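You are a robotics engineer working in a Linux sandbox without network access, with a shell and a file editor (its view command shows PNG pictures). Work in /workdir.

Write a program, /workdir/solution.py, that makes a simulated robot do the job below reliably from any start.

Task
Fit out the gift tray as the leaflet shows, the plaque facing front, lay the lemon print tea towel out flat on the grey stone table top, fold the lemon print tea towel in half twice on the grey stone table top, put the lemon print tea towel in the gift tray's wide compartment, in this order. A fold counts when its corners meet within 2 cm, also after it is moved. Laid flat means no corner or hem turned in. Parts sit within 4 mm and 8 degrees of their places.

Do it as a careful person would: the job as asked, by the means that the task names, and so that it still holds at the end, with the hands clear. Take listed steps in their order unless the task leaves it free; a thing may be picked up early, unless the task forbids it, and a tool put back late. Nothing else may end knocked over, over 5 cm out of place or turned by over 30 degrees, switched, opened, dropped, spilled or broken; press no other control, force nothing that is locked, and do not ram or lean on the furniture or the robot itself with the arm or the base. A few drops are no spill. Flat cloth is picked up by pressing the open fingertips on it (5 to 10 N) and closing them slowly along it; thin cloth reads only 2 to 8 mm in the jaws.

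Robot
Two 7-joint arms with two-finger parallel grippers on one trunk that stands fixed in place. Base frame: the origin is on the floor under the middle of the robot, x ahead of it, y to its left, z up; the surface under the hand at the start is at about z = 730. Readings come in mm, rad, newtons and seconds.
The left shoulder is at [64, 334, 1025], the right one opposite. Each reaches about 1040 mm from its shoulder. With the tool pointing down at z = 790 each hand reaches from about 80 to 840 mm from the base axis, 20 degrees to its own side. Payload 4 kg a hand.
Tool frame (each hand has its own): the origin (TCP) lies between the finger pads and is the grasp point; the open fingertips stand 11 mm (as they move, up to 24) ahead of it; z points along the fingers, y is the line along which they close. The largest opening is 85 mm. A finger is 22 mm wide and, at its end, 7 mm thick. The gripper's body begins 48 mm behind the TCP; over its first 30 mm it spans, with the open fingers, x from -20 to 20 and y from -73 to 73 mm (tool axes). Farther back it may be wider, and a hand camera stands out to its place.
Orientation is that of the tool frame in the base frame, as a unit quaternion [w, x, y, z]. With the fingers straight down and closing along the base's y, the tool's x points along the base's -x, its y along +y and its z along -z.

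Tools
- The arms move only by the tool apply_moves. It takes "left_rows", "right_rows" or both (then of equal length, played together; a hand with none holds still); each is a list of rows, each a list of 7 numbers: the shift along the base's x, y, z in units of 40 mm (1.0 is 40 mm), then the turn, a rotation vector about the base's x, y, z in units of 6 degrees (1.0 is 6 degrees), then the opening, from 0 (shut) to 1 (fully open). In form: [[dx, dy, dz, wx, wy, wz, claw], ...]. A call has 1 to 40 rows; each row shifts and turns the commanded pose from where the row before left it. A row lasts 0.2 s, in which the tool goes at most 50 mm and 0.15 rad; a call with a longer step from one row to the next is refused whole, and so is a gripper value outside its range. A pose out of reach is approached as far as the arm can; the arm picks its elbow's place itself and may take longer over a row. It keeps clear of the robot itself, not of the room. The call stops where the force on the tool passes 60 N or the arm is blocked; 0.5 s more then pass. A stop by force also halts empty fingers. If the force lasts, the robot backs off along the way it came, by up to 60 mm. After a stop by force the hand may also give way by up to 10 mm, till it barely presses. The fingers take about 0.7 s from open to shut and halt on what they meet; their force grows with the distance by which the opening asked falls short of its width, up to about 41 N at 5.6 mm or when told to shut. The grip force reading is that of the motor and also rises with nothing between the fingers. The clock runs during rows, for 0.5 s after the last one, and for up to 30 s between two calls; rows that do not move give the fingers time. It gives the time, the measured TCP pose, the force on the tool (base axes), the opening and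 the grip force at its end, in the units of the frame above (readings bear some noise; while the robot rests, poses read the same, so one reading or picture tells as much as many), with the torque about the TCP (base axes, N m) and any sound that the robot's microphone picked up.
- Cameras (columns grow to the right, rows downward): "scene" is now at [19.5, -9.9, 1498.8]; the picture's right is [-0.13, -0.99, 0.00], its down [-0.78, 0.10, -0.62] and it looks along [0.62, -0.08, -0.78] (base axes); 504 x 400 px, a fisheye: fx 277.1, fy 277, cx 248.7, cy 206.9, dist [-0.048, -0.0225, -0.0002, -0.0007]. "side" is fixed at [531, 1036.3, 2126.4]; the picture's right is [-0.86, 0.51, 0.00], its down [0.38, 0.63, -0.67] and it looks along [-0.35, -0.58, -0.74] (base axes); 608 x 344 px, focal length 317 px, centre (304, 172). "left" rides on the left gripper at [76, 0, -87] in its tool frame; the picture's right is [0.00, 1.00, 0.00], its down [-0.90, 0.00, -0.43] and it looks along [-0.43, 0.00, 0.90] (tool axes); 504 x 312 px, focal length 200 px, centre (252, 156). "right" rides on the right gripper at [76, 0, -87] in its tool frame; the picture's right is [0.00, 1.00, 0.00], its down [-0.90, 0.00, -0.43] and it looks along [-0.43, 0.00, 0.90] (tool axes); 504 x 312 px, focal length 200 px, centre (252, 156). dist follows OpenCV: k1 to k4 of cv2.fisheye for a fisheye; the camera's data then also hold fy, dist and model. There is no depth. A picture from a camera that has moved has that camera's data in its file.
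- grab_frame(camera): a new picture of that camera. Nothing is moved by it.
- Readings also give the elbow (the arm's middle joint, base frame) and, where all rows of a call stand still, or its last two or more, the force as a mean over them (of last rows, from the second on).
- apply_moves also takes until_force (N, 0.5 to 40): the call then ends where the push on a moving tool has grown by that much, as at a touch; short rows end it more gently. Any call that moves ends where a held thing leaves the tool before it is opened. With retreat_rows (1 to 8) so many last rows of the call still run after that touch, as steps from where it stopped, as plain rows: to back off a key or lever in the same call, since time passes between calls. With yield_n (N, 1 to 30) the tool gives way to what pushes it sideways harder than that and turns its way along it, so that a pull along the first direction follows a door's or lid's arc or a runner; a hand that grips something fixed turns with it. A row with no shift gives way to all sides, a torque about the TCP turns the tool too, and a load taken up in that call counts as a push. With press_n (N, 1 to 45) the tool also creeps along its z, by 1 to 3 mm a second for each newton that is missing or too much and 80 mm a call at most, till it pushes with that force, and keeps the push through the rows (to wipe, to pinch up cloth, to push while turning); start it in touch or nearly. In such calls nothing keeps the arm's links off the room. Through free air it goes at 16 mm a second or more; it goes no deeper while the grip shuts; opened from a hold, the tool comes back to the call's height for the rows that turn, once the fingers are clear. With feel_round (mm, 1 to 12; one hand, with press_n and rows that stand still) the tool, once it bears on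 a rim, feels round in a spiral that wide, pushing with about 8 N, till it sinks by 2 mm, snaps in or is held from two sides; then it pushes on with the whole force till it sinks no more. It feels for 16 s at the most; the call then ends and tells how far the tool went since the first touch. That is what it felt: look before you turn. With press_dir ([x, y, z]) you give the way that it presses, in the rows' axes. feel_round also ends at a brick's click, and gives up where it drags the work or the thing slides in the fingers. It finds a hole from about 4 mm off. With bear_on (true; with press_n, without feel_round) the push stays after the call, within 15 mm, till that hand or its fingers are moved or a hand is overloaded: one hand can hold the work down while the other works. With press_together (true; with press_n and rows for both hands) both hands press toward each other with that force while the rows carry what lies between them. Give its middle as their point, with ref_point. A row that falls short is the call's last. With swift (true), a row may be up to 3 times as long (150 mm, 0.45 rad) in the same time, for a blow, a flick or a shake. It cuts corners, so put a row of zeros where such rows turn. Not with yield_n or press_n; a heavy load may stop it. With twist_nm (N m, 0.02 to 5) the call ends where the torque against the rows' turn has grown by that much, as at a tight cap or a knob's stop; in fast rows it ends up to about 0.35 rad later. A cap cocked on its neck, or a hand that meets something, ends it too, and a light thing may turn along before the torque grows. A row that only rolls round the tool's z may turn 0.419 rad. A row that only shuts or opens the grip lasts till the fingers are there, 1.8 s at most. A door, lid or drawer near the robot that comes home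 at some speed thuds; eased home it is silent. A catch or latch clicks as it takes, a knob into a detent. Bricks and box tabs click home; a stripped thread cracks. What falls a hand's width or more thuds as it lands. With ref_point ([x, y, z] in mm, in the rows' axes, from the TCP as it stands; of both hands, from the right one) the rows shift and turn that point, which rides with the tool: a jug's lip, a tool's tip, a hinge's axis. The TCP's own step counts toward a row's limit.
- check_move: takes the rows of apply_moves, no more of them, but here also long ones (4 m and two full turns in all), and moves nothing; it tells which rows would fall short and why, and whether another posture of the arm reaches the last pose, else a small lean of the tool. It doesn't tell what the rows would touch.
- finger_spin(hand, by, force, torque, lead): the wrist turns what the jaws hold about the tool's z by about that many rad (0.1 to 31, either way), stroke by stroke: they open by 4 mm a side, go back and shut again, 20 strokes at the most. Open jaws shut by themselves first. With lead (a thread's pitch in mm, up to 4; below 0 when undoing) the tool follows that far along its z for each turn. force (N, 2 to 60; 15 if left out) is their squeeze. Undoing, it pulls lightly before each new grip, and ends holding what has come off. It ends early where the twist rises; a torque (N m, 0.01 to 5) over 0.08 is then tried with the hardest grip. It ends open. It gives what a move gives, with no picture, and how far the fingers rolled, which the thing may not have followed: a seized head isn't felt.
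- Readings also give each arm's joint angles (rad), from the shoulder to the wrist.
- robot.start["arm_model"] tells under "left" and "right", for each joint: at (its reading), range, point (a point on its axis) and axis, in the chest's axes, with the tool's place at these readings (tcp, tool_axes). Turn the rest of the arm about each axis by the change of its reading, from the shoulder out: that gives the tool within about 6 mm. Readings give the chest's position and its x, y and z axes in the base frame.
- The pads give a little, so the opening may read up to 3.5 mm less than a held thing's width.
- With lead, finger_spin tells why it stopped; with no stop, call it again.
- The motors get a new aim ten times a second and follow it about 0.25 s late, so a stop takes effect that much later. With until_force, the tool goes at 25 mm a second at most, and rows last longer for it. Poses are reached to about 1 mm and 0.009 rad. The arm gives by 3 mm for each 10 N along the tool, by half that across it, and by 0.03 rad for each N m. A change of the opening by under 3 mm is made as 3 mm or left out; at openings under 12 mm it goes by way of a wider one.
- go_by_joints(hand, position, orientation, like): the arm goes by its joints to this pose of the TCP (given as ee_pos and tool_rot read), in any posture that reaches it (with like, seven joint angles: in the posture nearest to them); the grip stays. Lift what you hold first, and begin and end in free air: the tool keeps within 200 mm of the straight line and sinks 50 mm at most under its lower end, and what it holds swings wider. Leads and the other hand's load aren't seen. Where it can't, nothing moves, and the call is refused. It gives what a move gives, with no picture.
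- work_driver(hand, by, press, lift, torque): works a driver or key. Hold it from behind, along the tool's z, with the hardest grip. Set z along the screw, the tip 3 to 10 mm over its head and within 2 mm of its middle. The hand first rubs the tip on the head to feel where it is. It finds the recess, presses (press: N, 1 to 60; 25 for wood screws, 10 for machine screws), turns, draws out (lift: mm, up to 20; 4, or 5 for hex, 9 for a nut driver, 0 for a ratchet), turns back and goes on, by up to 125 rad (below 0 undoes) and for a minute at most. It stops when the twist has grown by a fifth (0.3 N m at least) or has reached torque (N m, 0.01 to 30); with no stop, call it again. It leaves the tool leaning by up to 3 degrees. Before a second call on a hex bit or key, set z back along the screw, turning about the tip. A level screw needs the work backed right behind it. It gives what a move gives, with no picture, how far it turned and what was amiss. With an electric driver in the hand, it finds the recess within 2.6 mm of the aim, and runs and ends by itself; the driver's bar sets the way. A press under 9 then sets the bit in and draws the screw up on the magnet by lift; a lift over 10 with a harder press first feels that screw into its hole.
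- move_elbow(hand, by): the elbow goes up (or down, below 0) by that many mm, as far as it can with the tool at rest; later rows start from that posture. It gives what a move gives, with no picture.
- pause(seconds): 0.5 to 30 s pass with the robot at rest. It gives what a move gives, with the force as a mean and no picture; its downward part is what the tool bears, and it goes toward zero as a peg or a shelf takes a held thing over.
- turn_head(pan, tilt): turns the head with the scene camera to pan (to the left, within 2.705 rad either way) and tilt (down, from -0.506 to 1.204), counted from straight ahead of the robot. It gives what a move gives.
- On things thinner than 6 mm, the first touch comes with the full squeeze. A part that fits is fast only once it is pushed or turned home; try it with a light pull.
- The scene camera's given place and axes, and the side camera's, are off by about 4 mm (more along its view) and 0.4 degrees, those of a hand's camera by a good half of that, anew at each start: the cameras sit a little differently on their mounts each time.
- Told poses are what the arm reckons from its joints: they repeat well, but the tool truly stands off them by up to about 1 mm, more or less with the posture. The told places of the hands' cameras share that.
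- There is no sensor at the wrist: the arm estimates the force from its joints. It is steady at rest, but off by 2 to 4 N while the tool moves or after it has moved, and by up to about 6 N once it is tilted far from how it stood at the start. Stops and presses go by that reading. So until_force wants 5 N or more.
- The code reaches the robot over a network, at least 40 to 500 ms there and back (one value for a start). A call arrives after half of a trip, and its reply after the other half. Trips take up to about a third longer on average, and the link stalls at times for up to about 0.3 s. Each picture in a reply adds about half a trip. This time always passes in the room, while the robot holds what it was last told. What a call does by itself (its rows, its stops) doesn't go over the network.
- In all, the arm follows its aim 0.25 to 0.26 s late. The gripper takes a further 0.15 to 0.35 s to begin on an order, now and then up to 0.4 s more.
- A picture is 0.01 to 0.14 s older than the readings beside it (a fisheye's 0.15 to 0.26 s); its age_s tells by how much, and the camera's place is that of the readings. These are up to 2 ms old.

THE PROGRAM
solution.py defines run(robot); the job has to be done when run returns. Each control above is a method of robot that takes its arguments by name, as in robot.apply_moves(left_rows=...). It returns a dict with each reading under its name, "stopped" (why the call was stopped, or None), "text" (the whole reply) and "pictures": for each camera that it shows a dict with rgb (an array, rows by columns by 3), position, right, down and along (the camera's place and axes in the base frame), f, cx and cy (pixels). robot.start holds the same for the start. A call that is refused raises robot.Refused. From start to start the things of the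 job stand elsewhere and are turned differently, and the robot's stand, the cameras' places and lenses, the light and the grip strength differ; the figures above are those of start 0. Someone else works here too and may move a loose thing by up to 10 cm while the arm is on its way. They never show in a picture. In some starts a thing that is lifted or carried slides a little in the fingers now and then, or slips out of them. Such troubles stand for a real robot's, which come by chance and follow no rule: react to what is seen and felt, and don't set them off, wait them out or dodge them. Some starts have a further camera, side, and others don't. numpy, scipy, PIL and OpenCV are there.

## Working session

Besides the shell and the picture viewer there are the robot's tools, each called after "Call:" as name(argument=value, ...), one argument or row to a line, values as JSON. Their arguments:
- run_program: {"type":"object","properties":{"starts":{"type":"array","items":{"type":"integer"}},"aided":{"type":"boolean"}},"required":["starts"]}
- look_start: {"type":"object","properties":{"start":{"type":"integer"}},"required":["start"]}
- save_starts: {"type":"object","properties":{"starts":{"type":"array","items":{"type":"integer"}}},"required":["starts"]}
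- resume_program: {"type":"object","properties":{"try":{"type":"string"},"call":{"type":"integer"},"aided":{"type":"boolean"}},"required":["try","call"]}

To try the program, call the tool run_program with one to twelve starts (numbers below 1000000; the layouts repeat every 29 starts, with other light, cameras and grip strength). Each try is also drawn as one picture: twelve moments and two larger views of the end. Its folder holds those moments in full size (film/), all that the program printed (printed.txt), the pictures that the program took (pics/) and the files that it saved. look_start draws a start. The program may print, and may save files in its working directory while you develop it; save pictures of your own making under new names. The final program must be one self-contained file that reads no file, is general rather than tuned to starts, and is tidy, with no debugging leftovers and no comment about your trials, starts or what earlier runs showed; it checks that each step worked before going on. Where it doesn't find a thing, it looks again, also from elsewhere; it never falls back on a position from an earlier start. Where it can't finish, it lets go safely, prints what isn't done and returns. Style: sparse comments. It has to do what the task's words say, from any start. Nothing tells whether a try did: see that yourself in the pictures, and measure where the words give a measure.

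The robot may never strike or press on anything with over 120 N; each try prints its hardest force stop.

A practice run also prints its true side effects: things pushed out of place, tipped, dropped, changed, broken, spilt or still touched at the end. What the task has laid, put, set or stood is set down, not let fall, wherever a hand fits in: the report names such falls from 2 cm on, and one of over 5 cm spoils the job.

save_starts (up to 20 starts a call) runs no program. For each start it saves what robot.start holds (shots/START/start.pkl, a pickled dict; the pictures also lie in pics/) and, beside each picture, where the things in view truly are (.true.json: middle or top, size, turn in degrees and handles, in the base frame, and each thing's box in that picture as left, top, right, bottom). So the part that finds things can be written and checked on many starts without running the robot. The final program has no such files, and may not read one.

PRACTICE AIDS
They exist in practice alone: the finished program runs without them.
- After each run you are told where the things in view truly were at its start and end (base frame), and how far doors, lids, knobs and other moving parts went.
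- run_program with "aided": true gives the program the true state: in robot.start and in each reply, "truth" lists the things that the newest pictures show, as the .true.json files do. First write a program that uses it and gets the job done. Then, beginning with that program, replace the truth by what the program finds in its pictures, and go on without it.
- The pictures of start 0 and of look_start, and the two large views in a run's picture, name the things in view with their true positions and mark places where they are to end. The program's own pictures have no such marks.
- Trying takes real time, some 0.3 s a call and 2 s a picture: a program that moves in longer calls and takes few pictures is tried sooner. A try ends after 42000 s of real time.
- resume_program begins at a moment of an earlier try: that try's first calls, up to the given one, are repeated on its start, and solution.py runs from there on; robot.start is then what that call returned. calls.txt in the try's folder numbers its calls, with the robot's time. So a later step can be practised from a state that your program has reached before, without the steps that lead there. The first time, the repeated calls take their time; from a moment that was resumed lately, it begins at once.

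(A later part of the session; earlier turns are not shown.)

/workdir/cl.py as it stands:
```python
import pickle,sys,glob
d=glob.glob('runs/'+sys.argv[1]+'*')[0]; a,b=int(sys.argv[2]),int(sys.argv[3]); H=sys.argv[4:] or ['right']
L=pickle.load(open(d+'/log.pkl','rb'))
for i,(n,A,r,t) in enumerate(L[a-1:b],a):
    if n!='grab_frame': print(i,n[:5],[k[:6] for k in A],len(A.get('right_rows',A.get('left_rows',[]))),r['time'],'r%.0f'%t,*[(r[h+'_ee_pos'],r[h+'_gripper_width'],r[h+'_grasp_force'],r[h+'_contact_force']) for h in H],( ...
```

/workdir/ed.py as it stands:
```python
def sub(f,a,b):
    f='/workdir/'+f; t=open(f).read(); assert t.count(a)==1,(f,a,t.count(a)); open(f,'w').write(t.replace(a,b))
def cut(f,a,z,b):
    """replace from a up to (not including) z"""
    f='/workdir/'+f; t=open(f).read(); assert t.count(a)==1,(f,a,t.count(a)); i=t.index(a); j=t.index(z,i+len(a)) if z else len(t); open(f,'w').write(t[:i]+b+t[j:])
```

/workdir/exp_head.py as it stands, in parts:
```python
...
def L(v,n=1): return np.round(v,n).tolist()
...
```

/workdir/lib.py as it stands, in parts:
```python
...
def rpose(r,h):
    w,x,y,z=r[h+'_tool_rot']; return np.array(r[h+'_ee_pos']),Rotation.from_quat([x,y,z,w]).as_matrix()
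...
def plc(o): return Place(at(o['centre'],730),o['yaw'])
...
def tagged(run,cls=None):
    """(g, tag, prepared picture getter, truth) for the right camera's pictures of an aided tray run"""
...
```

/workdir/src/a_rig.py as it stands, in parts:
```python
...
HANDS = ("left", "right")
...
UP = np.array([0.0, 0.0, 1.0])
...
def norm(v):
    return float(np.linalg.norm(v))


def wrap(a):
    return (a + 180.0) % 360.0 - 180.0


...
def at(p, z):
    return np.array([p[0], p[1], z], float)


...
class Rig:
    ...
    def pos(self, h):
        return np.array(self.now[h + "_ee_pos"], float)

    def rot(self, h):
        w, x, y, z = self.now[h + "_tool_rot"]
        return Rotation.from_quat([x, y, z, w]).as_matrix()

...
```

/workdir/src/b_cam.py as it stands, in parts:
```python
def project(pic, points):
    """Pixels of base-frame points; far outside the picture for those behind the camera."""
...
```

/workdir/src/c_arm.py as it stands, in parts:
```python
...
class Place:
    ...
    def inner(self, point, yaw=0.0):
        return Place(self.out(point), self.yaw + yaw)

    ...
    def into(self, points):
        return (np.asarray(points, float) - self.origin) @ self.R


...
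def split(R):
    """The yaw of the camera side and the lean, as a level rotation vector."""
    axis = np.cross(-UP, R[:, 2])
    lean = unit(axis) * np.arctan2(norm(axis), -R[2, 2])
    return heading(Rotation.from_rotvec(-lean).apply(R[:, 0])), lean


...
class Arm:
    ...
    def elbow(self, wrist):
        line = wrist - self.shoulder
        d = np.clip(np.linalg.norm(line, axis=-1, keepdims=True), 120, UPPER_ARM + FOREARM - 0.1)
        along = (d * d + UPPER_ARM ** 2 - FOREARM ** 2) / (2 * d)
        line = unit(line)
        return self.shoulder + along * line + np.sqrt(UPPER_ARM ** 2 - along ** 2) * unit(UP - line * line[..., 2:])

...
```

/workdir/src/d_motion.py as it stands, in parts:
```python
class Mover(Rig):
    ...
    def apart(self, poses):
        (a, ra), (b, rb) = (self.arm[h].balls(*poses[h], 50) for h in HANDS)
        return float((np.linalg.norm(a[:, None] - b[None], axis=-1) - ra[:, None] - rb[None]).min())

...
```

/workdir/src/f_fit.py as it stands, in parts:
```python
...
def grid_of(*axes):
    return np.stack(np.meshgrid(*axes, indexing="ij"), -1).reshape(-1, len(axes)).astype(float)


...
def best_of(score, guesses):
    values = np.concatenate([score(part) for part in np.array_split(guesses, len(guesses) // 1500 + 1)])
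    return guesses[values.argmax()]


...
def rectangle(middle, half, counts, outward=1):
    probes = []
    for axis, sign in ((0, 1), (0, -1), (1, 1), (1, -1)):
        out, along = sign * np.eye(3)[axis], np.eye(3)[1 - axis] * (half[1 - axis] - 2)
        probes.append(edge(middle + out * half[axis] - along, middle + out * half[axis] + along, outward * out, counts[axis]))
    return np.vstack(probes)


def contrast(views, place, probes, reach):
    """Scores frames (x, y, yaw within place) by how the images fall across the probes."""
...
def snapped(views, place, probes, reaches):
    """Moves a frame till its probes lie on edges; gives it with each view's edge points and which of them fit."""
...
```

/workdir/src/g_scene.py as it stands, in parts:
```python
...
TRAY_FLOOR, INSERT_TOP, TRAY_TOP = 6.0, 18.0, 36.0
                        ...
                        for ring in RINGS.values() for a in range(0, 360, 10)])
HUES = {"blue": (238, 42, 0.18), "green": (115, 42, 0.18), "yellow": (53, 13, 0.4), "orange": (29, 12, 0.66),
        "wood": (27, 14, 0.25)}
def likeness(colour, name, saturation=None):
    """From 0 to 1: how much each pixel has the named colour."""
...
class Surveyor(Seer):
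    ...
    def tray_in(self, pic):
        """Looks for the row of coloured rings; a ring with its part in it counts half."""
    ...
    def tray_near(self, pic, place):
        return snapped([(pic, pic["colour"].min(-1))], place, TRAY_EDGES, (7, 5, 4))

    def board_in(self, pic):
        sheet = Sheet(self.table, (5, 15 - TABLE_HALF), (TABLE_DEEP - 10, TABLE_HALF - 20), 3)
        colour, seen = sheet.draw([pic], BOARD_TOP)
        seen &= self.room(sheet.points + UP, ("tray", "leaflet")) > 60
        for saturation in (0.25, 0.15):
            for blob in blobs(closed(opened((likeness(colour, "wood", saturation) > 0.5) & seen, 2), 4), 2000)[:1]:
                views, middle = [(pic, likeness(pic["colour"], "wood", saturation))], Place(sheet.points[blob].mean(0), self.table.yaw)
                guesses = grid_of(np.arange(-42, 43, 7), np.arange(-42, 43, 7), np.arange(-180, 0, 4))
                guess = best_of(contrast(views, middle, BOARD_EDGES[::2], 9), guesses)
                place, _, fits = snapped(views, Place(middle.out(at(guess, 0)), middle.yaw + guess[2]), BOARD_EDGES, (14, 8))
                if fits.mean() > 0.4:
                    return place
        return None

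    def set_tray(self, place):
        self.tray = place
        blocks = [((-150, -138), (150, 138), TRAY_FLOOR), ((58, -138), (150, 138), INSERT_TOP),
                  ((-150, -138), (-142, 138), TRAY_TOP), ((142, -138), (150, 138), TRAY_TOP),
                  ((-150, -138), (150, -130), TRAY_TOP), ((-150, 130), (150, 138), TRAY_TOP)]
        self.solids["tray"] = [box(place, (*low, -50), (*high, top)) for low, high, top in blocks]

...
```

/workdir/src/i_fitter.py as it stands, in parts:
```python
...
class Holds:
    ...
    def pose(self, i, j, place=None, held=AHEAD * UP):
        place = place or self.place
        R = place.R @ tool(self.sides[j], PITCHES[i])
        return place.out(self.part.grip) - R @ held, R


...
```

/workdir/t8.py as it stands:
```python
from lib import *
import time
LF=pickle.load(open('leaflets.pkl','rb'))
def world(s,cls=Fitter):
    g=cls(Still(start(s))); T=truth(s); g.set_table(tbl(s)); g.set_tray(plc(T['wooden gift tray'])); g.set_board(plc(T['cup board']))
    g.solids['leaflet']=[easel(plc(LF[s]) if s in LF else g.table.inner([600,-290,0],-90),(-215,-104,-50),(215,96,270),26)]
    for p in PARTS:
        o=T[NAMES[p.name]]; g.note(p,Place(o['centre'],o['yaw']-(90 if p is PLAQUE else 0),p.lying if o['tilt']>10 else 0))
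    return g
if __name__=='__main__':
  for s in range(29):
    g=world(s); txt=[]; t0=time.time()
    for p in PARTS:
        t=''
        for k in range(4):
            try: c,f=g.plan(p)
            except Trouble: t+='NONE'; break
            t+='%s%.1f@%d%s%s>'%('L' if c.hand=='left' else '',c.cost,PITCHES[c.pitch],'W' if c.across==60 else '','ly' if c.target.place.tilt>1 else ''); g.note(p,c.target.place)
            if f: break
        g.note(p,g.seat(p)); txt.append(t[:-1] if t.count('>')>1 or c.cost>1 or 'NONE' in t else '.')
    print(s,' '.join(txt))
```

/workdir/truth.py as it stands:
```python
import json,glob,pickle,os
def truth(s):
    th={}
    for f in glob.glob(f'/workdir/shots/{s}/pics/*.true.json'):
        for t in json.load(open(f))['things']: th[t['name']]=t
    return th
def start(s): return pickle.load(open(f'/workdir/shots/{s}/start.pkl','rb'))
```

```bash
cd /workdir && python -c "import mujoco;print(mujoco.__version__)"; cat sim/own.py; cat sim/b6.py | head -50; sed -n '/def holds/,/^$/p;/def shake_out/,/^$/p' old/u_towel_v3.py
```

```text
3.10.0
"""my own rough towel model behind the robot's API (development only)"""
import sys,os,time,pickle,numpy as np,cv2,mujoco
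sys.path.insert(0,'/workdir')
from scipy.spatial.transform import Rotation
import lib,warnings
warnings.simplefilter('ignore',UserWarning)
from truth import truth,start
class Refused(Exception): pass
H=lib.HANDS
def hand_xml(h,mu):
    f=''.join(f'''<body name="{h}f{k}" gravcomp="1"><joint name="{h}j{k}" type="slide" axis="0 {s} 0" range="0 .045" damping="60" armature="0.3" solreflimit="0.005 1"/>
      <geom type="box" size=".011 .0035 .02" pos="0 {s*.0035} -.02" mass=".03" friction="{mu}" priority="2" solref="0.004 1" solimp="0.95 0.98 0.001" contype="2" conaffinity="0"/></body>''' for k,s in enumerate((1,-1)))
    return f'''<body name="{h}m" mocap="true"/><body name="{h}" gravcomp="1"><freejoint name="{h}"/><inertial pos="0 0 0" mass="1" diaginertia=".02 .02 .02"/>{f}</body>'''
def patches(nx,ny,mu):
    out=''; xs=np.linspace(0,nx-1,7).round().astype(int); ys=np.linspace(0,ny-1,3).round().astype(int)
    for x0,x1 in zip(xs,xs[1:]):
        for y0,y1 in zip(ys,ys[1:]):
            vs=[i*ny+j for i in range(x0,x1+1) for j in range(y0,y1+1)]; w=y1-y0+1; el=[]
            for i in range(x1-x0):
                for j in range(w-1): a=i*w+j; el+=[a,a+w,a+w+1,a,a+w+1,a+1]
            out+=f'<flex name="p{x0}_{y0}" dim="2" radius="0.001" body="{" ".join("t_%d"%v for v in vs)}" vertex="{"0 0 0 "*len(vs)}" element="{" ".join(map(str,el))}"><contact selfcollide="auto" internal="false" solref="0.005 1" friction="{mu}" contype="8" conaffinity="8"/></flex>'
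    return '<deformable>'+out+'</deformable>'
def model(nx,ny,young,mu_t,mu_c,mu_f,visc,extra,dt=0.002,mass=.04):
    return f'''<mujoco><option timestep="{dt}" solver="CG" iterations="40" tolerance="1e-7" integrator="implicitfast" jacobian="sparse"/>
<size memory="80M"/>
<worldbody>{extra}{hand_xml("left",mu_f)}{hand_xml("right",mu_f)}
<flexcomp name="t" type="grid" dim="2" count="{nx} {ny} 1" spacing="{.45/(nx-1)} {.32/(ny-1)} .01" mass="{mass}" radius="0.001">
<edge equality="true" solref="0.005 1"/><contact selfcollide="none" internal="false" contype="0" conaffinity="0"/>
<elasticity young="{young}" poisson="0" thickness="0.001" elastic2d="bend" damping="0"/></flexcomp></worldbody>{patches(nx,ny,mu_c)}
<equality>{"".join(f'<joint joint1="{h}j0" joint2="{h}j1" solref="0.005 1"/>' for h in H)}{"".join(f'<connect name="{h}{k}_{j}" body1="{h}f{k}" body2="t_{j}" anchor="0 0 0" active="false" solref="0.005 1"/>' for h in H for k in (0,1) for j in range(8))}</equality>
<actuator>{"".join(f'<position joint="{h}j{k}" kp="6000" forcerange="-14 14"/>' for h in H for k in (0,1))}</actuator></mujoco>'''
def texture():
    im=np.zeros((320,450,3),np.uint8); im[:]=(240,235,185); y,x=np.mgrid[:320,:450]; d=np.minimum(np.minimum(x,449-x),np.minimum(y,319-y))
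    im[abs(d-13)<3]=(60,70,150)
    for i in range(5):
        for j in range(4):
            c=(65+75*i+25*(j%2),55+70*j); cv2.ellipse(im,c,(13,17),20,0,360,(230,205,40),-1)
            for o in ((-16,-18),(20,-8),(8,-26)): cv2.ellipse(im,(c[0]+o[0],c[1]+o[1]),(5,9),40,0,360,(70,125,55),-1)
    return im
TEX=texture()
class Bot:
    Refused=Refused
    def __init__(b,s,nx=19,ny=14,young=2e4,mu_t=.5,mu_c=.5,mu_f=1.3,visc=2.5,seed=0):
        b.s=s; b.start=dict(start(s)); b.tr=truth(s); b.now={k:v for k,v in b.start.items() if k!='pictures'}; b.t=0; b.rng=np.random.default_rng(seed)
        T=b.tr['grey stone table top']; y=T['yaw']-90; b.table=lib.Place(lib.at(T['top'],730)-390*lib.direction(y),y)
        b.arm={h:lib.Arm(h,b.start) for h in H}; b.nx,b.ny=nx,ny; b.boxes=[]
        def bx(pl,lo,hi,col):
            c=pl.out(np.add(lo,hi)/2)/1000; z=np.subtract(hi,lo)/2000; b.boxes.append((pl,lo,hi,col))
            return f'<geom type="box" pos="{c[0]} {c[1]} {c[2]}" size="{z[0]} {z[1]} {z[2]}" euler="0 0 {pl.yaw}" friction="{mu_t}" priority="1" solref="0.005 1" contype="0" conaffinity="3"/>'
        ex=bx(b.table,(0,-590,-40),(780,590,0),(160,160,160))
        o=b.tr['wooden gift tray']; pl=lib.Place(lib.at(o['centre'],730),o['yaw']); w=(205,150,85)
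        ex+='<body>'+bx(pl,(-150,-138,0),(150,138,6),w)+bx(pl,(-150,-138,0),(-140,138,36),w)+bx(pl,(50,-138,0),(150,138,40),w)+bx(pl,(-150,-138,0),(150,-128,36),w)+bx(pl,(-150,128,0),(150,138,36),w)+'</body>'
        o=b.tr['cup board']; pl=lib.Place(lib.at(o['centre'],730),o['yaw']); ex+='<body>'+bx(pl,(-85,-140,0),(85,140,8),w)+'</body>'
        sp=mujoco.MjSpec.from_string(model(nx,ny,young,mu_t,mu_c,.3,visc,ex))
        for k in range(nx*ny): sp.body('t_%d'%k).add_geom(type=mujoco.mjtGeom.mjGEOM_SPHERE,size=[.001,0,0],contype=1,conaffinity=0,mass=0)
        b.m=m=sp.compile(); b.att={(h,k):[] for h in H for k in (0,1)}; b.d=mujoco.MjData(m)
        b.vb=m.flex_vertbodyid[-nx*ny:].copy(); b.q0=m.jnt_qposadr[m.body_jntadr[b.vb[0]]]; b.v0=m.jnt_dofadr[m.body_jntadr[b.vb[0]]]; b.rest=m.body_pos[b.vb].copy()
        b.visc=visc; m.dof_damping[b.v0:]=m.body_mass[b.vb[0]]*visc
        b.tri=m.flex_elem.reshape(-1,3)[-2*(nx-1)*(ny-1):].copy(); b.uv=(b.rest[:,:2]*1000+[225,160])*[449/450,319/320]
        b.ci=[0,(nx-1)*ny,ny-1,nx*ny-1]
        b.id={h:dict(body=m.body(h).id,q=m.jnt_qposadr[m.joint(h).id],v=m.jnt_dofadr[m.joint(h).id],j=[m.jnt_qposadr[m.joint(h+'j%d'%k).id] for k in (0,1)],a=2*i) for i,h in enumerate(H)}
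        b.cmd={}; b.flt={}; b.F={h:np.zeros(3) for h in H}; b.film=[]; b.rec=None; b.cpu=0
        for h in H:
            w,x,y,z=b.now[h+'_tool_rot']; b.cmd[h]=[np.array(b.now[h+'_ee_pos'],float),Rotation.from_quat([x,y,z,w]).as_matrix(),85.]
        b.flat(); b.teleport(); b.start['truth']=b.things()
    def flat(b,u=220,v=0,yaw=0):
        r=b.rest*1000; b.set(b.table.out(r[:,[1,0,2]]*[-1,1,1]@lib.turn(lib.UP,yaw).T+[u,v,1.2]))
    def set(b,X):
        b.d.qpos[b.q0:]=(X/1000-b.rest).ravel(); b.d.qvel[:]=0; b.d.qacc_warmstart[:]=0
    def X(b): return (b.d.qpos[b.q0:].reshape(-1,3)+b.rest)*1000
    def teleport(b):
        for h in H:
            p,R,o=b.cmd[h]; i=b.id[h]; x,y,z,w=Rotation.from_matrix(R).as_quat()
            b.d.qpos[i['q']:i['q']+7]=[*((p+lib.tip_ahead(o)*R[:,2])/1000),w,x,y,z]; b.d.qvel[i['v']:i['v']+8]=0; b.d.qpos[i['j']]=o/2000; b.flt[h]=[p.copy(),R.copy(),o]; b.F[h]=np.zeros(3)
    def width(b,h): return float(b.d.qpos[b.id[h]['j']].sum()*1000)
    def pose(b,h):
        q=b.d.qpos[b.id[h]['q']:][:7]; R=Rotation.from_quat([*q[4:7],q[3]]).as_matrix(); return q[:3]*1000-lib.tip_ahead(min(max(b.width(h),0),85))*R[:,2],R
    def tick(b,n=5):
        dt=n*b.m.opt.timestep; k=dt/.12; d=b.d; t=time.time()
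        for h in H:
            c,f,i=b.cmd[h],b.flt[h],b.id[h]; f[0]=f[0]+k*(c[0]-f[0]); f[1]=Rotation.from_rotvec(k*lib.rotvec(c[1]@f[1].T)).as_matrix()@f[1]
            f[2]+=np.clip(k*(c[2]-f[2]),-125*dt,125*dt); d.ctrl[i['a']:i['a']+2]=(f[2]-(5 if c[2]<.5 and f[2]<5 else 0))/2000
            p,R=b.pose(h); F=4.0*(f[0]-p); w=lib.rotvec(f[1]@R.T); b.F[h]=-F
            b.m.dof_damping[i['v']:i['v']+3]=140; b.m.dof_damping[i['v']+3:i['v']+6]=2
            d.xfrc_applied[i['body']]=[*F,*(50*w)]
        for h in H: b.stick(h)
        A,B=(b.att[h,0]+b.att[h,1] for h in H)
        if A and B:
            X=b.X(); over=(np.linalg.norm(X[A][:,None]-X[B],axis=-1)-1000*np.linalg.norm(b.rest[A][:,None]-b.rest[B],axis=-1)).max()-3; e=lib.unit(X[A].mean(0)-X[B].mean(0))
            if over>0:
                for h,s in zip(H,(-1,1)): d.xfrc_applied[b.id[h]['body'],:3]+=s*e*over*1.2
            if over>25: d.eq_active[m.equality('left0_0').id:][:16]=0; b.att['left',0]=[]; b.att['left',1]=[]
        mujoco.mj_step(b.m,d,n); b.t+=dt; b.cpu+=time.time()-t
        if b.rec and b.t>=b.rec[0]: b.rec[0]=b.t+b.rec[1]; b.film.append((b.t,b.X(),{h:(*b.pose(h),b.width(h)) for h in H}))
    def stick(b,h):
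        m,d=b.m,b.d; p,R=b.pose(h); w=b.width(h); tip=p+lib.tip_ahead(min(max(w,0),85))*R[:,2]; pressed=b.F[h][2]>1.5 and tip[2]<742
        both=b.att[h,0] and b.att[h,1]
        for k,s in enumerate((1,-1)):
            e0=m.equality(f'{h}{k}_0').id; f=tip+s*w/2*R[:,1]
            if pressed and not b.att[h,k]:
                X=b.X(); q=(X-f)@R; far=np.hypot(np.maximum(abs(q[:,0])-8,0),q[:,1]-3.5*s)+10*(X[:,2]>tip[2]+30)*9
                T=X[b.tri][:,:,:2]-(f+3.5*s*R[:,1])[:2]; c=T[:,:,0]*np.roll(T,1,1)[:,:,1]-T[:,:,1]*np.roll(T,1,1)[:,:,0]; under=b.tri[(c>0).all(1)|(c<0).all(1)]
                vs=sorted({v for t in under for v in t if far[v]<60 and (far[v]<10 or far[v]==far[t].min())},key=lambda v:-X[v,2])[:8]
                for j,v in enumerate(vs):
                    m.eq_obj2id[e0+j]=b.vb[v]; m.eq_data[e0+j,:6]=[*((lib.at(X[v],min(X[v,2],tip[2]+1.5+1.2*(len(vs)-1-j)))-f)@R/1000),0,0,0]; d.eq_active[e0+j]=1
                b.att[h,k]=vs; b.took[h]=w
            elif b.att[h,k] and not pressed and (w>9 or not both or b.took[h]<25):
                d.eq_active[e0:e0+8]=0; b.att[h,k]=[]
        if both and pressed and b.cmd[h][2]<w-3:
            q=(b.X()-tip)@R; mid=(abs(q[:,1])<w/2)&(abs(q[:,0])<40); d.qvel[b.v0:].reshape(-1,3)[mid,2]+=.12
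    took={}
    def calm(b): return np.percentile(np.abs(b.d.qvel[b.v0:]),97)<.012
    def idle(b,goals):
        X=b.X()
        for h in H:
            a=b.cmd[h]; e=goals.get(h,a); pts=np.linspace(a[0]+23*a[1][:,2],e[0]+23*e[1][:,2],5)
            if h in goals and (np.linalg.norm(X[:,None]-pts,axis=-1).min()<50 and pts[:,2].min()<X[:,2].max()+14 or pts[:,2].min()<745 or np.linalg.norm(X-pts[0],axis=1).min()<22): return False
        return b.calm() or b.t-b.busy>2.5
    busy=0; edge=None
    def things(b):
        X=b.X(); t=dict(b.tr['lemon print tea towel'],own_corners=X[b.ci].round().tolist(),lies_open=round(b.area(),2)); return [t]+[v for k,v in b.tr.items() if 'tea towel' not in k]
    def area(b):
        im=np.zeros((800,800),np.uint8); P=b.table.into(b.X())[:,:2]+[150,400]
        for t in b.tri: cv2.fillConvexPoly(im,np.round(P[t]*16).astype(np.int32),1,shift=4)
        return im.sum()/451/321
    def flipped(b):
        X=b.X()[b.tri]; n=lib.unit(np.cross(X[:,1]-X[:,0],X[:,2]-X[:,0]))[:,2]; n=n*np.sign(np.median(n)); return int((n<-.2).sum())
    def reply(b,**k):
        for h in H:
            p,R=b.pose(h); x,y,z,w=Rotation.from_matrix(R).as_quat()
            b.now.update({h+'_ee_pos':p.round(1).tolist(),h+'_tool_rot':[w,x,y,z],h+'_gripper_width':round(max(b.width(h),2.9*bool(b.att[h,0] and b.att[h,1])),1),h+'_elbow':b.arm[h].elbow(p-310*R[:,2]).tolist(),h+'_contact_force':b.F[h].round(1).tolist()})
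        b.now['time']=b.t; b.now['truth']=b.things(); return dict(b.now,**{'text':'','stopped':None,'pictures':{},**k})
    def apply_moves(b,until_force=None,press_n=None,press_dir=None,swift=False,**a):
        rows={h:np.array(a[h+'_rows']) for h in H if a.get(h+'_rows')}; n=len(next(iter(rows.values()))); assert n<=40; stop=None; F0={h:b.F[h].copy() for h in H}
        def press():
            for h in rows if press_n else ():
                e=np.array(press_dir if press_dir is not None else b.cmd[h][1][:,2],float); miss=press_n+b.F[h]@e
                b.cmd[h][0]=b.cmd[h][0]+e*(min(miss,0) if b.cmd[h][2]<b.width(h)-6 else miss)*2*.01
        for k in range(n):
            goals={}; T=.2
            for h in rows:
                r=rows[h][k]; assert np.linalg.norm(r[:3])*40<=(150.01 if swift else 50.01) and np.linalg.norm(r[3:6])*6<=(25.8 if swift else 8.6),r
                goals[h]=[b.cmd[h][0]+r[:3]*40,Rotation.from_rotvec(np.radians(r[3:6]*6)).as_matrix()@b.cmd[h][1],r[6]*85]
                if until_force: T=max(T,np.linalg.norm(r[:3])*40/25)
                if not np.abs(r[:6]).any(): T=max(T,abs(r[6]*85-b.cmd[h][2])/120+.15*(r[6]*85!=b.cmd[h][2]))
            if b.idle(goals):
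                hold={h:(b.d.qpos[b.id[h]['q']:][:9].copy(),list(b.flt[h])) for h in H if h not in goals}
                b.cmd.update(goals); b.teleport(); b.t+=T
                for h,(q,f) in hold.items(): b.d.qpos[b.id[h]['q']:][:9]=q; b.flt[h]=f
                continue
            N=int(round(T/.01))
            for j in range(N):
                for h in rows:
                    r=rows[h][k]; b.cmd[h]=[b.cmd[h][0]+r[:3]*40/N,Rotation.from_rotvec(np.radians(r[3:6]*6)/N).as_matrix()@b.cmd[h][1],r[6]*85]
                press(); b.tick()
                if until_force and any(-(b.F[h]-F0[h])@lib.unit(rows[h][k][:3])>until_force+3 for h in rows): stop='touch'; break
            if any(np.linalg.norm(b.X()-b.pose(h)[0],axis=1).min()<60 for h in rows): b.busy=b.t
            if stop:
                for h in rows: b.cmd[h][0]=b.pose(h)[0]+(b.cmd[h][0]-b.pose(h)[0])*.3
                break
        b.wait(.6,press)
        return b.reply(stopped=stop)
    def wait(b,T,each=None):
        t=b.t+T
        while b.t<t:
            if not each and b.calm() or b.calm() and all(lib.norm(b.flt[h][0]-b.cmd[h][0])<.3 and abs(b.flt[h][2]-b.cmd[h][2])<.3 for h in H): b.t=t; break
            for j in range(5):
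                if each: each()
                b.tick()
    def move_elbow(b,**a): return b.reply()
    def turn_head(b,**a): return b.reply()
    def pause(b,seconds): b.wait(seconds); return b.reply()
    def render(b,pic,X=None,hands=None,mark=False):
        X=b.X() if X is None else X; hh,ww=pic['rgb'].shape[:2]; im=np.zeros((hh,ww,3),np.float32); im[:]=(170,115,90); zb=np.full((hh,ww),1e9,np.float32)
        def tri(P,col=None,uv=None):
            z=(P-pic['position'])@pic['along']
            if z.min()<10: return
            q=lib.project(pic,P); x0,y0=np.maximum(np.floor(q.min(0)).astype(int),0); x1,y1=np.minimum(np.ceil(q.max(0)).astype(int)+1,[ww,hh])
            if x1<=x0 or y1<=y0: return
            M=np.vstack([q.T,np.ones(3)])
            if abs(np.linalg.det(M))<1e-6: return
            y,x=np.mgrid[y0:y1,x0:x1]; w=np.stack([x,y,0*x+1],-1)@np.linalg.inv(M).T; ok=w.min(-1)>-1e-6; w=w/z; dep=1/np.maximum(w.sum(-1),1e-9); ok&=dep<zb[y0:y1,x0:x1]
            if not ok.any(): return
            zb[y0:y1,x0:x1][ok]=dep[ok]; n=lib.unit(np.cross(P[1]-P[0],P[2]-P[0])); shade=.6+.4*abs(n[2]*.95+n[0]*.2+n[1]*.2)/.95
            if uv is not None:
                t=np.clip(np.round((w[ok]*dep[ok][:,None])@uv).astype(int),0,[449,319]); col=TEX[t[:,1],t[:,0]]
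                if mark and n@(pic['position']-P[0])<0: col=col*[1,.6,.6]
            im[y0:y1,x0:x1][ok]=np.array(col)*shade
        def cube(C,col):
            for f in ((0,1,3,2),(4,5,7,6),(0,1,5,4),(2,3,7,6),(0,2,6,4),(1,3,7,5)): tri(C[[f[0],f[1],f[2]]],col); tri(C[[f[0],f[2],f[3]]],col)
        g=lib.on_level(pic,lib.pixels(pic),730); q=b.table.into(g); on=(q[...,0]>0)&(q[...,0]<780)&(abs(q[...,1])<590); im[on]=160; zb[on]=((g-pic['position'])@pic['along'])[on]
        corners=lambda lo,hi:np.array([[x,y,z] for x in (lo[0],hi[0]) for y in (lo[1],hi[1]) for z in (lo[2],hi[2])],float)
        for pl,lo,hi,col in b.boxes[1:]: cube(pl.out(corners(lo,hi)),col)
        for t in b.tri: tri(X[t]+[0,0,.5],uv=b.uv[t])
        for h,(p,R,o) in (hands or {}).items():
            for s in (1,-1): cube(corners((-11,s*o/2,lib.tip_ahead(min(max(o,0),85))-40),(11,s*(o/2+7),lib.tip_ahead(min(max(o,0),85))))@R.T+p,(50,50,50))
        return np.clip(im,0,255).astype(np.uint8)
    def eye(b,at,frm,f=500,size=(300,400)):
        at,frm=b.table.out(at),b.table.out(frm); al=lib.unit(at-frm); r=lib.unit(np.cross(al,lib.UP+.01*b.table.R[:,0]))
        return dict(rgb=np.zeros((*size,3),np.uint8),position=frm,along=al,right=r,down=np.cross(al,r),f=f,cx=size[1]/2,cy=size[0]/2)
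    def top(b,X=None,hands=None,size=(240,300)): return b.render(b.eye((230,0,0),(230,0,2000),size[1]*3.1,size),X,hands,True)[...,::-1].copy()
    def grab_frame(b,camera):
        pic=dict(b.start['pictures'][camera])
        if camera in H:
            b.wait(.3); p,R=b.pose(camera); pic.update(position=p+R@lib.CAMERA_AT,right=R[:,1],down=R@lib.unit([-.9,0,-.43]),along=R@lib.unit([-.43,0,.9]))
            pic['rgb']=cv2.GaussianBlur(b.render(pic),(0,0),.6)
        return b.reply(pictures={camera:pic})
    def heap(b):
        r=b.rest*1000; g=b.rng; ph=g.uniform(0,6.3,4); r=r@lib.turn(lib.UP,g.uniform(0,360)).T
        X=np.c_[r[:,0],r[:,1],r[:,2]]@lib.turn([0,1,0],g.uniform(70,88)).T@lib.turn(lib.UP,g.uniform(0,360)).T; X[:,2]-=X[:,2].min()-5
        b.set(b.table.out(X+[200,0,0])); 
        for h in H: b.cmd[h][0][2]=1400
        b.teleport()
        for k in range(150):
            X=b.table.into(b.X()); c=X[:,:2]-[200,0]; f=-c/150*3.5*(k<100)+g.normal(0,6,c.shape)*(k<50)
            b.d.xfrc_applied[b.vb,:3]=np.c_[f,0*f[:,0]]@b.table.R.T*b.m.body_mass[b.vb[0]]; b.tick()
        b.d.xfrc_applied[:]=0; b.t=0
        for h in H: b.cmd[h][0][2]=1050
        b.teleport(); b.start.update({k:v for k,v in b.reply().items() if k!='pictures'})
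from h import *
ims=[]
for s in range(29):
    b,g=make(s); 
    sh=Sheet(g.table,(-20,-600),(700,600),4); r=g.room(sh.points+2*UP); im=np.zeros((*r.shape,3),np.uint8); im[r>0]=150; im[r<=0]=(60,90,140)
    ix=lambda P:np.round(sh.index(P)[:,::-1]).astype(np.int32)
    e=max(g.run_out-82,125)+25
    for lo,hi,col in ((-g.run_out,g.run_out,(255,255,255)),(e-320,e,(0,255,255))):
        cv2.polylines(im,[ix(g.bed.out([[lo,-225,0],[hi,-225,0],[hi,225,0],[lo,225,0]]))],True,col)
    for h in HANDS: cv2.circle(im,tuple(ix(g.arm[h].shoulder[None])[0].tolist()),int(725/4),(255,0,0) if h=='left' else (0,0,255),1)
    a=np.linspace(-g.run_out+30,e,30); rm=[round(float(g.room(g.bed.out(np.c_[a,0*a+v,0*a+2])).min())) for v in (225,-225)]
    ims.append(cv2.putText(im[::-1,::-1].copy(),f'{s} {rm}',(3,14),0,.45,(0,0,0)))
save(ims,5)
    def holds(self, h, cloth, nook, way, opening=None, margin=2.0):
        """The ways for a hand to pinch at a tip, the best first; the jaws should close along the given way."""
        opening, found = opening or self.opening, []
        for skew in (0, -12, 12, -25, 25, 90, 75, 105, -40, 40, 60, 120):
            closing = heading(way) + skew
            point = cloth.room_for(nook, direction(closing), opening, margin)
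            for yaw in (closing + 90, closing - 90) if point is not None else ():
                first = wrap(yaw - self.arm[h].azimuth(point))
                last = wrap(yaw - heading(way) + (-90 if h == "left" else 90) - self.arm[h].azimuth(self.wide.origin))
                cost, pose = self.pinch_cost(h, point, yaw, opening)
                cost += min(abs(skew) / 30, 2) + norm(point - nook.tip) / 40
                cost += (max(abs(first), abs(last)) / 150) ** 4 + abs(first - last) / 200
                if cost < np.inf:
                    found.append(Hold(nook, way, cost, pose, yaw, point, opening))
        return sorted(found, key=lambda hold: hold.cost)

    def shake_out(self, holds, span, bed, sense):
        if not self.take("right", holds["right"]):
            return
        if not self.take("left", holds["left"]):
            nook, inset = holds["left"].nook, holds["left"].inset
            nearest = lambda rim: -rim @ nook.inward - np.linalg.norm(rim - nook.tip, axis=1) / 2
            holds["left"] = self.take_seen("left", nook.tip + 50 * nook.inward, nearest)
            span += inset - holds["left"].inset
        self.lay(holds, span, bed, sense)
        self.let_go(HANDS, holds=holds)
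```

```bash
cd /workdir && cat > t22.py <<'E'
from t8 import *
import sys
run=sys.argv[1]; s=int(run.split('start')[1]); L=pickle.load(open(f'runs/{run}/log.pkl','rb')); g=world(s%29,Folder)
for sel in sys.argv[2:]:
  a,b=map(int,sel.split('-'))
  for i,(n,A,r,t) in enumerate(L[a-1:b],a):
    if n=='grab_frame': continue
    g.now.update(r); f=lambda v:','.join('%d'%x for x in v)
    print(i,n[:5],[k[0] for k in A],*['%s %s y%d l%d el %s (%s)'%(h[0],f(g.pos(h)),split(g.rot(h))[0],np.degrees(norm(split(g.rot(h))[1])),f(r[h+'_elbow']),f(g.arm[h].elbow(g.pos(h)-310*g.rot(h)[:,2])-r[h+'_elbow'])) for h in HANDS],'gap %d'%g.apart({h:g.pose(h) for h in HANDS}),'!'*('short' in r['text']))
E
python t22.py 034_start117 221-225 237-239 247-252; python t22.py 034_start123 251-256; python t22.py 034_start120 303-306
```

```text
221 apply ['r'] l 508,342,1053 y1 l0 el 204,389,1415 (-2,-55,5) r 603,-165,781 y10 l0 el 396,-308,1276 (-24,74,13) gap 396 
222 move_ ['h', 'b'] l 508,342,1053 y1 l0 el 204,389,1415 (-2,-55,5) r 603,-165,780 y10 l0 el 384,-274,1286 (-12,40,4) gap 395 
223 apply ['l'] l 402,-175,869 y8 l0 el 147,-11,1255 (93,75,42) r 603,-165,780 y10 l0 el 384,-274,1287 (-12,40,3) gap -28 !
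224 apply ['l'] l 404,-167,876 y8 l0 el 146,-6,1263 (93,77,41) r 603,-165,780 y10 l0 el 384,-274,1287 (-12,40,3) gap -28 !
225 move_ ['h', 'b'] l 404,-167,876 y8 l0 el 174,22,1287 (64,49,17) r 603,-165,780 y10 l0 el 384,-274,1287 (-12,40,4) gap -28 
237 apply ['r'] l 508,342,1052 y1 l0 el 202,296,1419 (-2,37,2) r 606,-162,780 y10 l0 el 392,-293,1281 (-18,58,8) gap 399 
238 move_ ['h', 'b'] l 508,342,1052 y1 l0 el 203,297,1418 (-3,37,3) r 605,-163,781 y11 l0 el 388,-280,1283 (-15,46,6) gap 398 
239 apply ['l'] l 395,-203,779 y10 l0 el 189,-13,1231 (61,40,15) r 605,-163,781 y10 l0 el 388,-282,1285 (-15,47,4) gap 32 
247 apply ['l', 'r'] l 291,185,756 y2 l4 el 261,213,1374 (1,2,0) r 567,201,756 y2 l9 el 336,-41,1157 (-15,13,2) gap 48 
248 apply ['l', 'r'] l 291,186,757 y2 l3 el 261,212,1376 (1,3,0) r 566,201,757 y3 l9 el 335,-41,1158 (-15,13,2) gap 48 
249 apply ['l', 'r'] l 290,187,842 y2 l4 el 170,251,1423 (7,12,0) r 567,199,840 y2 l9 el 327,-51,1191 (-14,12,1) gap 45 
250 apply ['l'] l 386,252,977 y5 l2 el 128,299,1438 (4,14,0) r 567,199,840 y2 l9 el 327,-51,1191 (-14,12,1) gap 5 !
251 apply ['l'] l 387,252,979 y5 l2 el 128,299,1438 (3,14,0) r 566,199,839 y2 l9 el 327,-51,1191 (-14,12,1) gap 4 !
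252 apply ['l'] l 387,252,979 y5 l2 el 128,299,1438 (3,14,0) r 566,199,839 y2 l9 el 327,-51,1191 (-14,12,1) gap 4 !
251 apply ['l', 'r'] l 600,166,755 y-4 l0 el 376,217,1279 (4,14,0) r 285,193,756 y-4 l0 el 241,-41,1271 (-48,20,6) gap 33 
252 apply ['l', 'r', 'p', 'p'] l 602,193,752 y-4 l0 el 380,233,1280 (3,13,0) r 287,217,753 y-4 l0 el 241,-28,1255 (-46,18,6) gap 26 
253 apply ['l', 'r'] l 601,193,842 y-4 l0 el 344,243,1322 (3,14,0) r 287,217,842 y-4 l0 el 227,-54,1295 (-45,17,5) gap 0 
254 apply ['r'] l 601,193,842 y-4 l0 el 345,243,1322 (3,14,0) r 286,216,916 y-4 l0 el 323,-94,1254 (-149,36,71) gap -31 !
255 apply ['r'] l 601,193,842 y-4 l0 el 345,243,1322 (3,14,0) r 290,207,924 y-4 l0 el 324,-103,1262 (-150,37,70) gap -29 !
256 move_ ['h', 'b'] l 601,193,841 y-4 l0 el 345,243,1322 (3,13,0) r 290,208,924 y-4 l0 el 215,-82,1326 (-42,16,5) gap -29 
303 apply ['l', 'u'] l 586,83,752 y-31 l0 el 384,212,1265 (-12,-28,2) r 510,-393,1052 y-7 l0 el 216,-292,1413 (-13,-58,6) gap 367 
304 apply ['l', 'p', 'p'] l 586,81,755 y-32 l0 el 383,212,1268 (-13,-28,2) r 509,-393,1052 y-7 l0 el 216,-292,1413 (-13,-58,6) gap 366 
305 apply ['l'] l 399,-272,1193 y-67 l29 el 206,136,1368 (-29,-13,4) r 510,-393,1052 y-7 l0 el 216,-292,1413 (-13,-58,6) gap 31 !
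306 apply ['r'] l 399,-272,1193 y-67 l29 el 206,136,1368 (-29,-13,4) r 510,-393,1052 y-7 l0 el 216,-292,1413 (-13,-58,6) gap 31 
```

```bash
cd /workdir && ls runs | cut -d_ -f1 | uniq -c | tr -s ' \n' ' '; df -h . | tail -1; python - <<'E'
from ed import *
sub('src/g_scene.py','''HUES = {''','''TRAY_RIM = rectangle(TRAY_TOP * UP, (150, 138), (24, 24))
HUES = {''')
sub('src/g_scene.py','''    def board_in(self''','''    def tray_by_rim(self, pic):
        """Looks for the wooden rim near the tray's last place; this works with the rings covered too."""
        views = [(pic, likeness(pic["colour"], "wood"))]
        guesses = grid_of(np.arange(-126, 127, 7), np.arange(-126, 127, 7), np.arange(-30, 31, 3))
        guess = best_of(contrast(views, self.tray, TRAY_RIM[1::3], 6), guesses)
        return snapped(views, self.tray.inner(at(guess, 0), guess[2]), TRAY_RIM, (10, 8))

    def board_in(self''')
E
cat > t23.py <<'E'
from t8 import *
from multiprocessing import Pool
def job(run):
    out=[]; rng=np.random.default_rng(1); n=0
    try:
      for k,(g,tag,get,T) in enumerate(tagged(run)):
        true=plc(T['wooden gift tray']); pic=get(); uv=project(pic,true.origin[None])[0]
        if pic['position'][2]<1050 or not(100<uv[0]<400 and 40<uv[1]<220) or n>2: continue
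        n+=1; g.set_tray(true.inner([*rng.uniform(-70,70,2),0],rng.uniform(-20,20)))
        a,_,fa=g.tray_in(pic); b,_,fb=g.tray_by_rim(pic); c,_,fc=g.tray_near(pic,b)
        e=lambda p:round(norm(p.origin-true.origin)+2*abs(wrap(p.yaw-true.yaw)),1)
        out.append((run,k,e(a),round(fa.mean(),2),e(b),round(fb.mean(),2),e(c),round(fc.mean(),2)))
    except Exception as e: print(run,e)
    return out
if __name__=='__main__':
    R=sum(Pool(2).map(job,[os.path.basename(d) for a in ('023','034') for d in sorted(glob.glob('runs/'+a+'*'))]),[])
    A=np.array([r[2:] for r in R]); print(len(A)); print('ring ok fit',np.sort(A[A[:,0]<12,1])[:12],'bad',np.sort(A[A[:,0]>=12,1])[-8:]); print('rim err',np.percentile(A[:,2],[50,90,100]),'fit',np.percentile(A[:,3],[0,10,50]))
    for r in R:
        if r[4]>8 or r[5]<.4: print(*r)
E
time python t23.py
```

```text
 1 003 1 004 3 005 8 006 4 007 1 008 12 009 12 010 12 011 12 012 1 013 12 014 12 015 1 016 1 017 1 018 1 019 1 020 1 021 12 022 12 023 1 024 1 025 1 026 1 027 1 028 1 029 1 030 1 031 1 032 1 033 12 034 /dev/vda        252G  3.1G   79G   4% /
59
ring ok fit [0.28 0.28 0.31 0.33 0.34 0.38 0.4  0.4  0.51 0.53 0.58 0.59] bad [0.02 0.1  0.3  0.34]
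rim err [1.9 3.4 9. ] fit [0.42 0.54 0.71]
034_start119 0 3.9 0.58 9.0 0.48 3.9 0.58
real	0m25.954s
user	0m45.232s
sys	0m0.735s
```

```bash
cd /workdir && python cl.py 034_start127 24 66 right | cut -c1-170; grep -n 'see' runs/034_start127/out.txt | head -3; cat > t24.py <<'E'
from t8 import *
import sys
run=sys.argv[1]; L=pickle.load(open(f'runs/{run}/log.pkl','rb')); T={}; name=sys.argv[2]
for i,e in enumerate(L,1):
    for t in e[2].get('truth') or []: T[t['name']]=t
    if int(sys.argv[3])<=i<=int(sys.argv[4]) and e[0]=='apply_moves' and any(t['name']==name for t in e[2]['truth']):
        tr=plc(T['wooden gift tray']); o=T[name]; p,R=rpose(e[2],'right')
        print(i,'tray',T['wooden gift tray']['centre'][:2],T['wooden gift tray']['yaw'],'part',tr.into(o['centre']).round(1),round(wrap(o['yaw']-tr.yaw)),o['tilt'],'in hand',((o['centre']-p)@R).round(1))
E
python t24.py 034_start127 'tray divider' 27 66
```

```text
24 apply ['right_'] 5 54.4 r3 ([453.6, -169.5, 830.8], 28.5, 0.1, [0.5, -0.9, 2.3]) 
25 apply ['right_'] 1 55.2 r1 ([451.0, -169.2, 813.4], 28.5, 0.0, [1.0, -2.8, 0.7]) 
26 apply ['right_'] 1 56.0 r2 ([450.6, -170.7, 813.6], 28.5, 0.1, [1.3, -2.2, 0.6]) 
27 apply ['right_', 'until_'] 1 57.9 r3 ([444.5, -171.7, 781.9], 28.5, 0.1, [-1.0, -0.5, 0.1]) 
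28 apply ['right_'] 1 59.4 r3 ([445.2, -171.3, 781.5], 6.1, 36.9, [-1.0, -0.4, 0.5]) 
29 apply ['right_'] 2 60.4 r4 ([444.8, -171.5, 805.8], 6.1, 36.6, [-1.6, 1.1, -0.6]) 
30 apply ['right_'] 29 66.8 r18 ([393.8, -833.4, 879.7], 6.1, 36.7, [-3.0, 0.9, 0.9]) 
31 move_ ['hand', 'by'] 0 68.4 r4 ([394.4, -833.4, 880.7], 6.1, 36.6, [-1.7, -0.8, 1.4]) 
32 apply ['right_'] 4 70.0 r4 ([382.2, -930.2, 854.5], 6.1, 36.2, [-1.1, -1.4, 0.9]) 
34 apply ['right_'] 1 71.7 r4 ([382.5, -930.9, 818.1], 6.1, 36.3, [-0.5, -1.4, 0.8]) 
35 apply ['right_'] 1 73.3 r3 ([382.6, -930.9, 814.9], 6.1, 36.9, [-0.4, -1.0, 1.9]) 
36 apply ['right_'] 1 74.1 r2 ([382.1, -931.5, 816.5], 6.1, 36.3, [-0.8, -1.5, 0.4]) 
37 apply ['right_', 'until_'] 17 77.9 r9 ([381.7, -931.8, 806.3], 6.1, 35.8, [-0.4, -1.3, 4.0]) in row 16 (right hand): the force on the tool change
38 apply ['right_', 'press_', 'press_', 'feel_r'] 5 83.8 r19 ([381.2, -929.1, 800.0], 6.1, 36.6, [-1.1, -0.3, 3.7]) in row 5 (right hand): it sank and bears again, or i
39 apply ['right_'] 4 85.4 r4 ([383.2, -931.8, 854.0], 6.1, 36.2, [-1.9, 1.6, -0.4]) 
41 apply ['right_'] 1 86.6 r2 ([382.4, -932.9, 819.6], 6.1, 36.5, [-1.5, -0.6, 3.0]) 
42 apply ['right_'] 1 87.4 r2 ([382.5, -930.3, 812.7], 6.1, 36.6, [-1.7, -0.8, 1.8]) 
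43 apply ['right_'] 1 88.2 r2 ([381.5, -931.2, 816.2], 6.1, 36.4, [-0.3, -0.7, 1.0]) 
44 apply ['right_', 'until_'] 17 92.7 r14 ([381.5, -931.6, 800.0], 6.1, 36.6, [-2.5, 0.0, 3.7]) in row 17 (right hand): the force on the tool change
45 apply ['right_', 'press_', 'press_', 'feel_r'] 5 101.5 r25 ([376.3, -932.3, 784.8], 6.1, 35.6, [-2.0, -1.2, 3.2]) in row 5 (right hand): it sank and bears again, or i
46 apply ['right_'] 11 104.3 r8 ([389.9, -834.5, 797.4], 6.1, 36.0, [-1.5, 0.3, -0.3]) 
47 apply ['right_', 'until_'] 1 105.6 r4 ([389.8, -835.0, 790.5], 6.1, 36.1, [-1.2, -1.7, 1.8]) in row 1 (right hand): the force on the tool changed
48 apply ['right_'] 1 107.0 r3 ([389.4, -834.4, 791.2], 16.0, 0.1, [-1.2, -2.9, 3.3]) 
49 apply ['right_'] 4 108.4 r3 ([383.8, -838.3, 855.6], 16.0, 0.1, [-1.3, -0.8, 1.1]) 
50 apply ['right_'] 30 115.1 r12 ([442.9, -799.0, 897.3], 85.1, 0.1, [-0.3, 0.1, 2.1]) 
52 apply ['right_'] 5 117.5 r4 ([404.3, -824.1, 829.6], 28.5, 0.0, [2.0, -1.0, 1.7]) 
53 apply ['right_'] 1 118.3 r1 ([401.6, -826.5, 813.2], 28.5, 0.1, [-1.7, -1.5, 2.1]) 
54 apply ['right_'] 1 119.1 r1 ([402.0, -825.4, 810.2], 28.5, 0.0, [-1.7, -1.5, 3.2]) 
55 apply ['right_'] 1 119.9 r1 ([402.6, -826.4, 811.5], 28.5, 0.1, [-1.5, -1.3, 2.2]) 
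56 apply ['right_', 'until_'] 1 121.8 r3 ([398.3, -829.5, 780.1], 28.5, 0.2, [-0.3, -0.1, 1.9]) 
57 apply ['right_'] 1 123.2 r3 ([398.3, -829.5, 780.1], 6.1, 36.0, [-0.3, 0.0, 1.7]) 
58 apply ['right_'] 2 124.2 r2 ([398.1, -828.8, 804.4], 6.1, 0.1, [-0.8, -1.6, -0.2]) 
59 apply ['right_'] 27 130.3 r9 ([384.5, -900.0, 880.2], 6.1, 36.8, [-1.6, 0.0, 2.2]) 
60 move_ ['hand', 'by'] 0 131.2 r2 ([384.6, -899.9, 880.7], 6.1, 36.4, [-1.6, 0.0, 2.3]) 
61 apply ['right_'] 10 134.0 r6 ([380.3, -930.4, 855.6], 5.6, 35.9, [-1.5, -1.4, 0.9]) 
63 apply ['right_'] 1 135.3 r2 ([376.7, -931.0, 821.2], 0.0, 26.8, [1.1, -0.8, 2.5]) in row 1 (right hand): the force on the tool passed 
64 apply ['right_'] 1 136.1 r2 ([376.6, -932.3, 820.9], 0.0, 27.9, [-0.7, -0.5, 6.6]) 
65 apply ['right_'] 1 136.9 r2 ([376.5, -932.8, 821.0], 0.0, 27.2, [-2.7, 0.7, 11.6]) 
66 apply ['right_', 'until_'] 17 138.3 r3 ([376.4, -934.3, 821.2], 0.0, 27.2, [0.3, -1.1, 3.0]) in row 4 (right hand): the force on the tool changed
3:    see [-0.4, -2.6, 0.0]
9:    see [0.2, -2.8, 0.0]
40:   slid board seen [-1.8, 3.4, -0.4] 403 -11 F 8 
27 tray [388.0, -876.0] -94.0 part [-707.     3.7   31. ] 10 0 in hand [ 0.2 -1.  21.2]
28 tray [388.0, -876.0] -94.0 part [-707.     3.7   31. ] 10 0 in hand [-0.6 -0.7 20.9]
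29 tray [388.0, -876.0] -94.0 part [-706.     3.8   55. ] 10 0 in hand [-0.2  0.1 21.1]
30 tray [388.0, -876.0] -94.0 part [-43.6   7.  123. ] -163 1 in hand [ 0.  -0.2 27. ]
32 tray [388.0, -876.0] -94.0 part [53.9  2.8 98. ] -180 0 in hand [-0.2  0.6 26.9]
34 tray [388.0, -876.0] -94.0 part [54.9  2.8 61. ] -180 1 in hand [ 0.2  0.3 27.5]
35 tray [388.0, -876.0] -94.0 part [54.9  2.8 58. ] -180 1 in hand [ 0.3  0.3 27.3]
36 tray [388.0, -876.0] -94.0 part [55.9  2.9 60. ] -180 1 in hand [-0.1 -0.3 27. ]
37 tray [388.0, -876.0] -94.0 part [55.9  2.9 50. ] -180 4 in hand [-0.2  0.1 26.8]
38 tray [388.0, -876.0] -94.0 part [53.9  2.8 44. ] 179 7 in hand [-0.2 -0.5 26.6]
39 tray [388.0, -876.0] -94.0 part [55.9  3.9 98. ] -180 4 in hand [-0.1  0.2 26.4]
41 tray [388.0, -876.0] -94.0 part [56.9  4.  64. ] -180 5 in hand [-0.9  0.5 26.2]
42 tray [388.0, -876.0] -94.0 part [53.9  2.8 57. ] -180 4 in hand [-0.   0.5 26.1]
43 tray [388.0, -876.0] -94.0 part [55.   1.8 60. ] -180 4 in hand [ 0.1  0.4 26.6]
44 tray [388.0, -876.0] -94.0 part [55.9  2.9 44. ] -180 7 in hand [-0.7  0.1 26.6]
45 tray [384.0, -877.0] -94.0 part [55.2 -1.2 29. ] -180 0 in hand [-0.3  0.3 25.9]
46 tray [384.0, -877.0] -94.0 part [-45.6   6.8  42. ] -143 5 in hand [-0.3 -0.  25.8]
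47 tray [384.0, -877.0] -94.0 part [-44.6   6.9  35. ] -143 1 in hand [-0.1 -0.6 25.9]
48 tray [384.0, -877.0] -94.0 part [-45.6   6.8  29. ] -143 0 in hand [ 0.4 -0.4 32.6]
49 tray [384.0, -877.0] -94.0 part [-45.6   6.8  29. ] -143 0 in hand [ 4.8  0.  97.2]
50 tray [384.0, -877.0] -94.0 part [-45.6   6.8  29. ] -143 0 in hand [-34.    1.1 146.5]
52 tray [384.0, -877.0] -94.0 part [-45.6   6.8  29. ] -143 0 in hand [-0.3  0.8 71.8]
53 tray [384.0, -877.0] -94.0 part [-45.6   6.8  29. ] -143 0 in hand [ 0.4  0.3 55. ]
54 tray [384.0, -877.0] -94.0 part [-45.6   6.8  29. ] -143 0 in hand [-1.7  1.2 52.2]
55 tray [384.0, -877.0] -94.0 part [-45.6   6.8  29. ] -143 0 in hand [-0.8  0.  53.5]
56 tray [384.0, -877.0] -94.0 part [-45.6   6.8  29. ] -143 0 in hand [-1.2 -0.2 21.6]
57 tray [384.0, -877.0] -94.0 part [-45.6   6.8  29. ] -143 0 in hand [-1.2 -0.2 21.6]
58 tray [384.0, -877.0] -94.0 part [-46.6   6.8  29. ] -143 0 in hand [ 3.4 -0.4 45.5]
59 tray [384.0, -877.0] -94.0 part [ 26.7   4.9 104. ] 56 9 in hand [ 3.6 -0.6 46.3]
61 tray [384.0, -877.0] -94.0 part [54.9  3.8 78. ] -1 4 in hand [ 4.3 -1.1 47.6]
63 tray [384.0, -877.0] -94.0 part [54.9  3.8 44. ] -2 7 in hand [ 0.8 -0.5 47.8]
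64 tray [384.0, -877.0] -94.0 part [55.9  3.9 44. ] -1 7 in hand [ 0.6 -0.1 47.5]
65 tray [384.0, -877.0] -94.0 part [55.9  3.9 44. ] -1 7 in hand [ 0.7  0.5 47.6]
66 tray [384.0, -877.0] -94.0 part [56.9  4.  44. ] -1 8 in hand [ 0.7  1.3 47.8]
```

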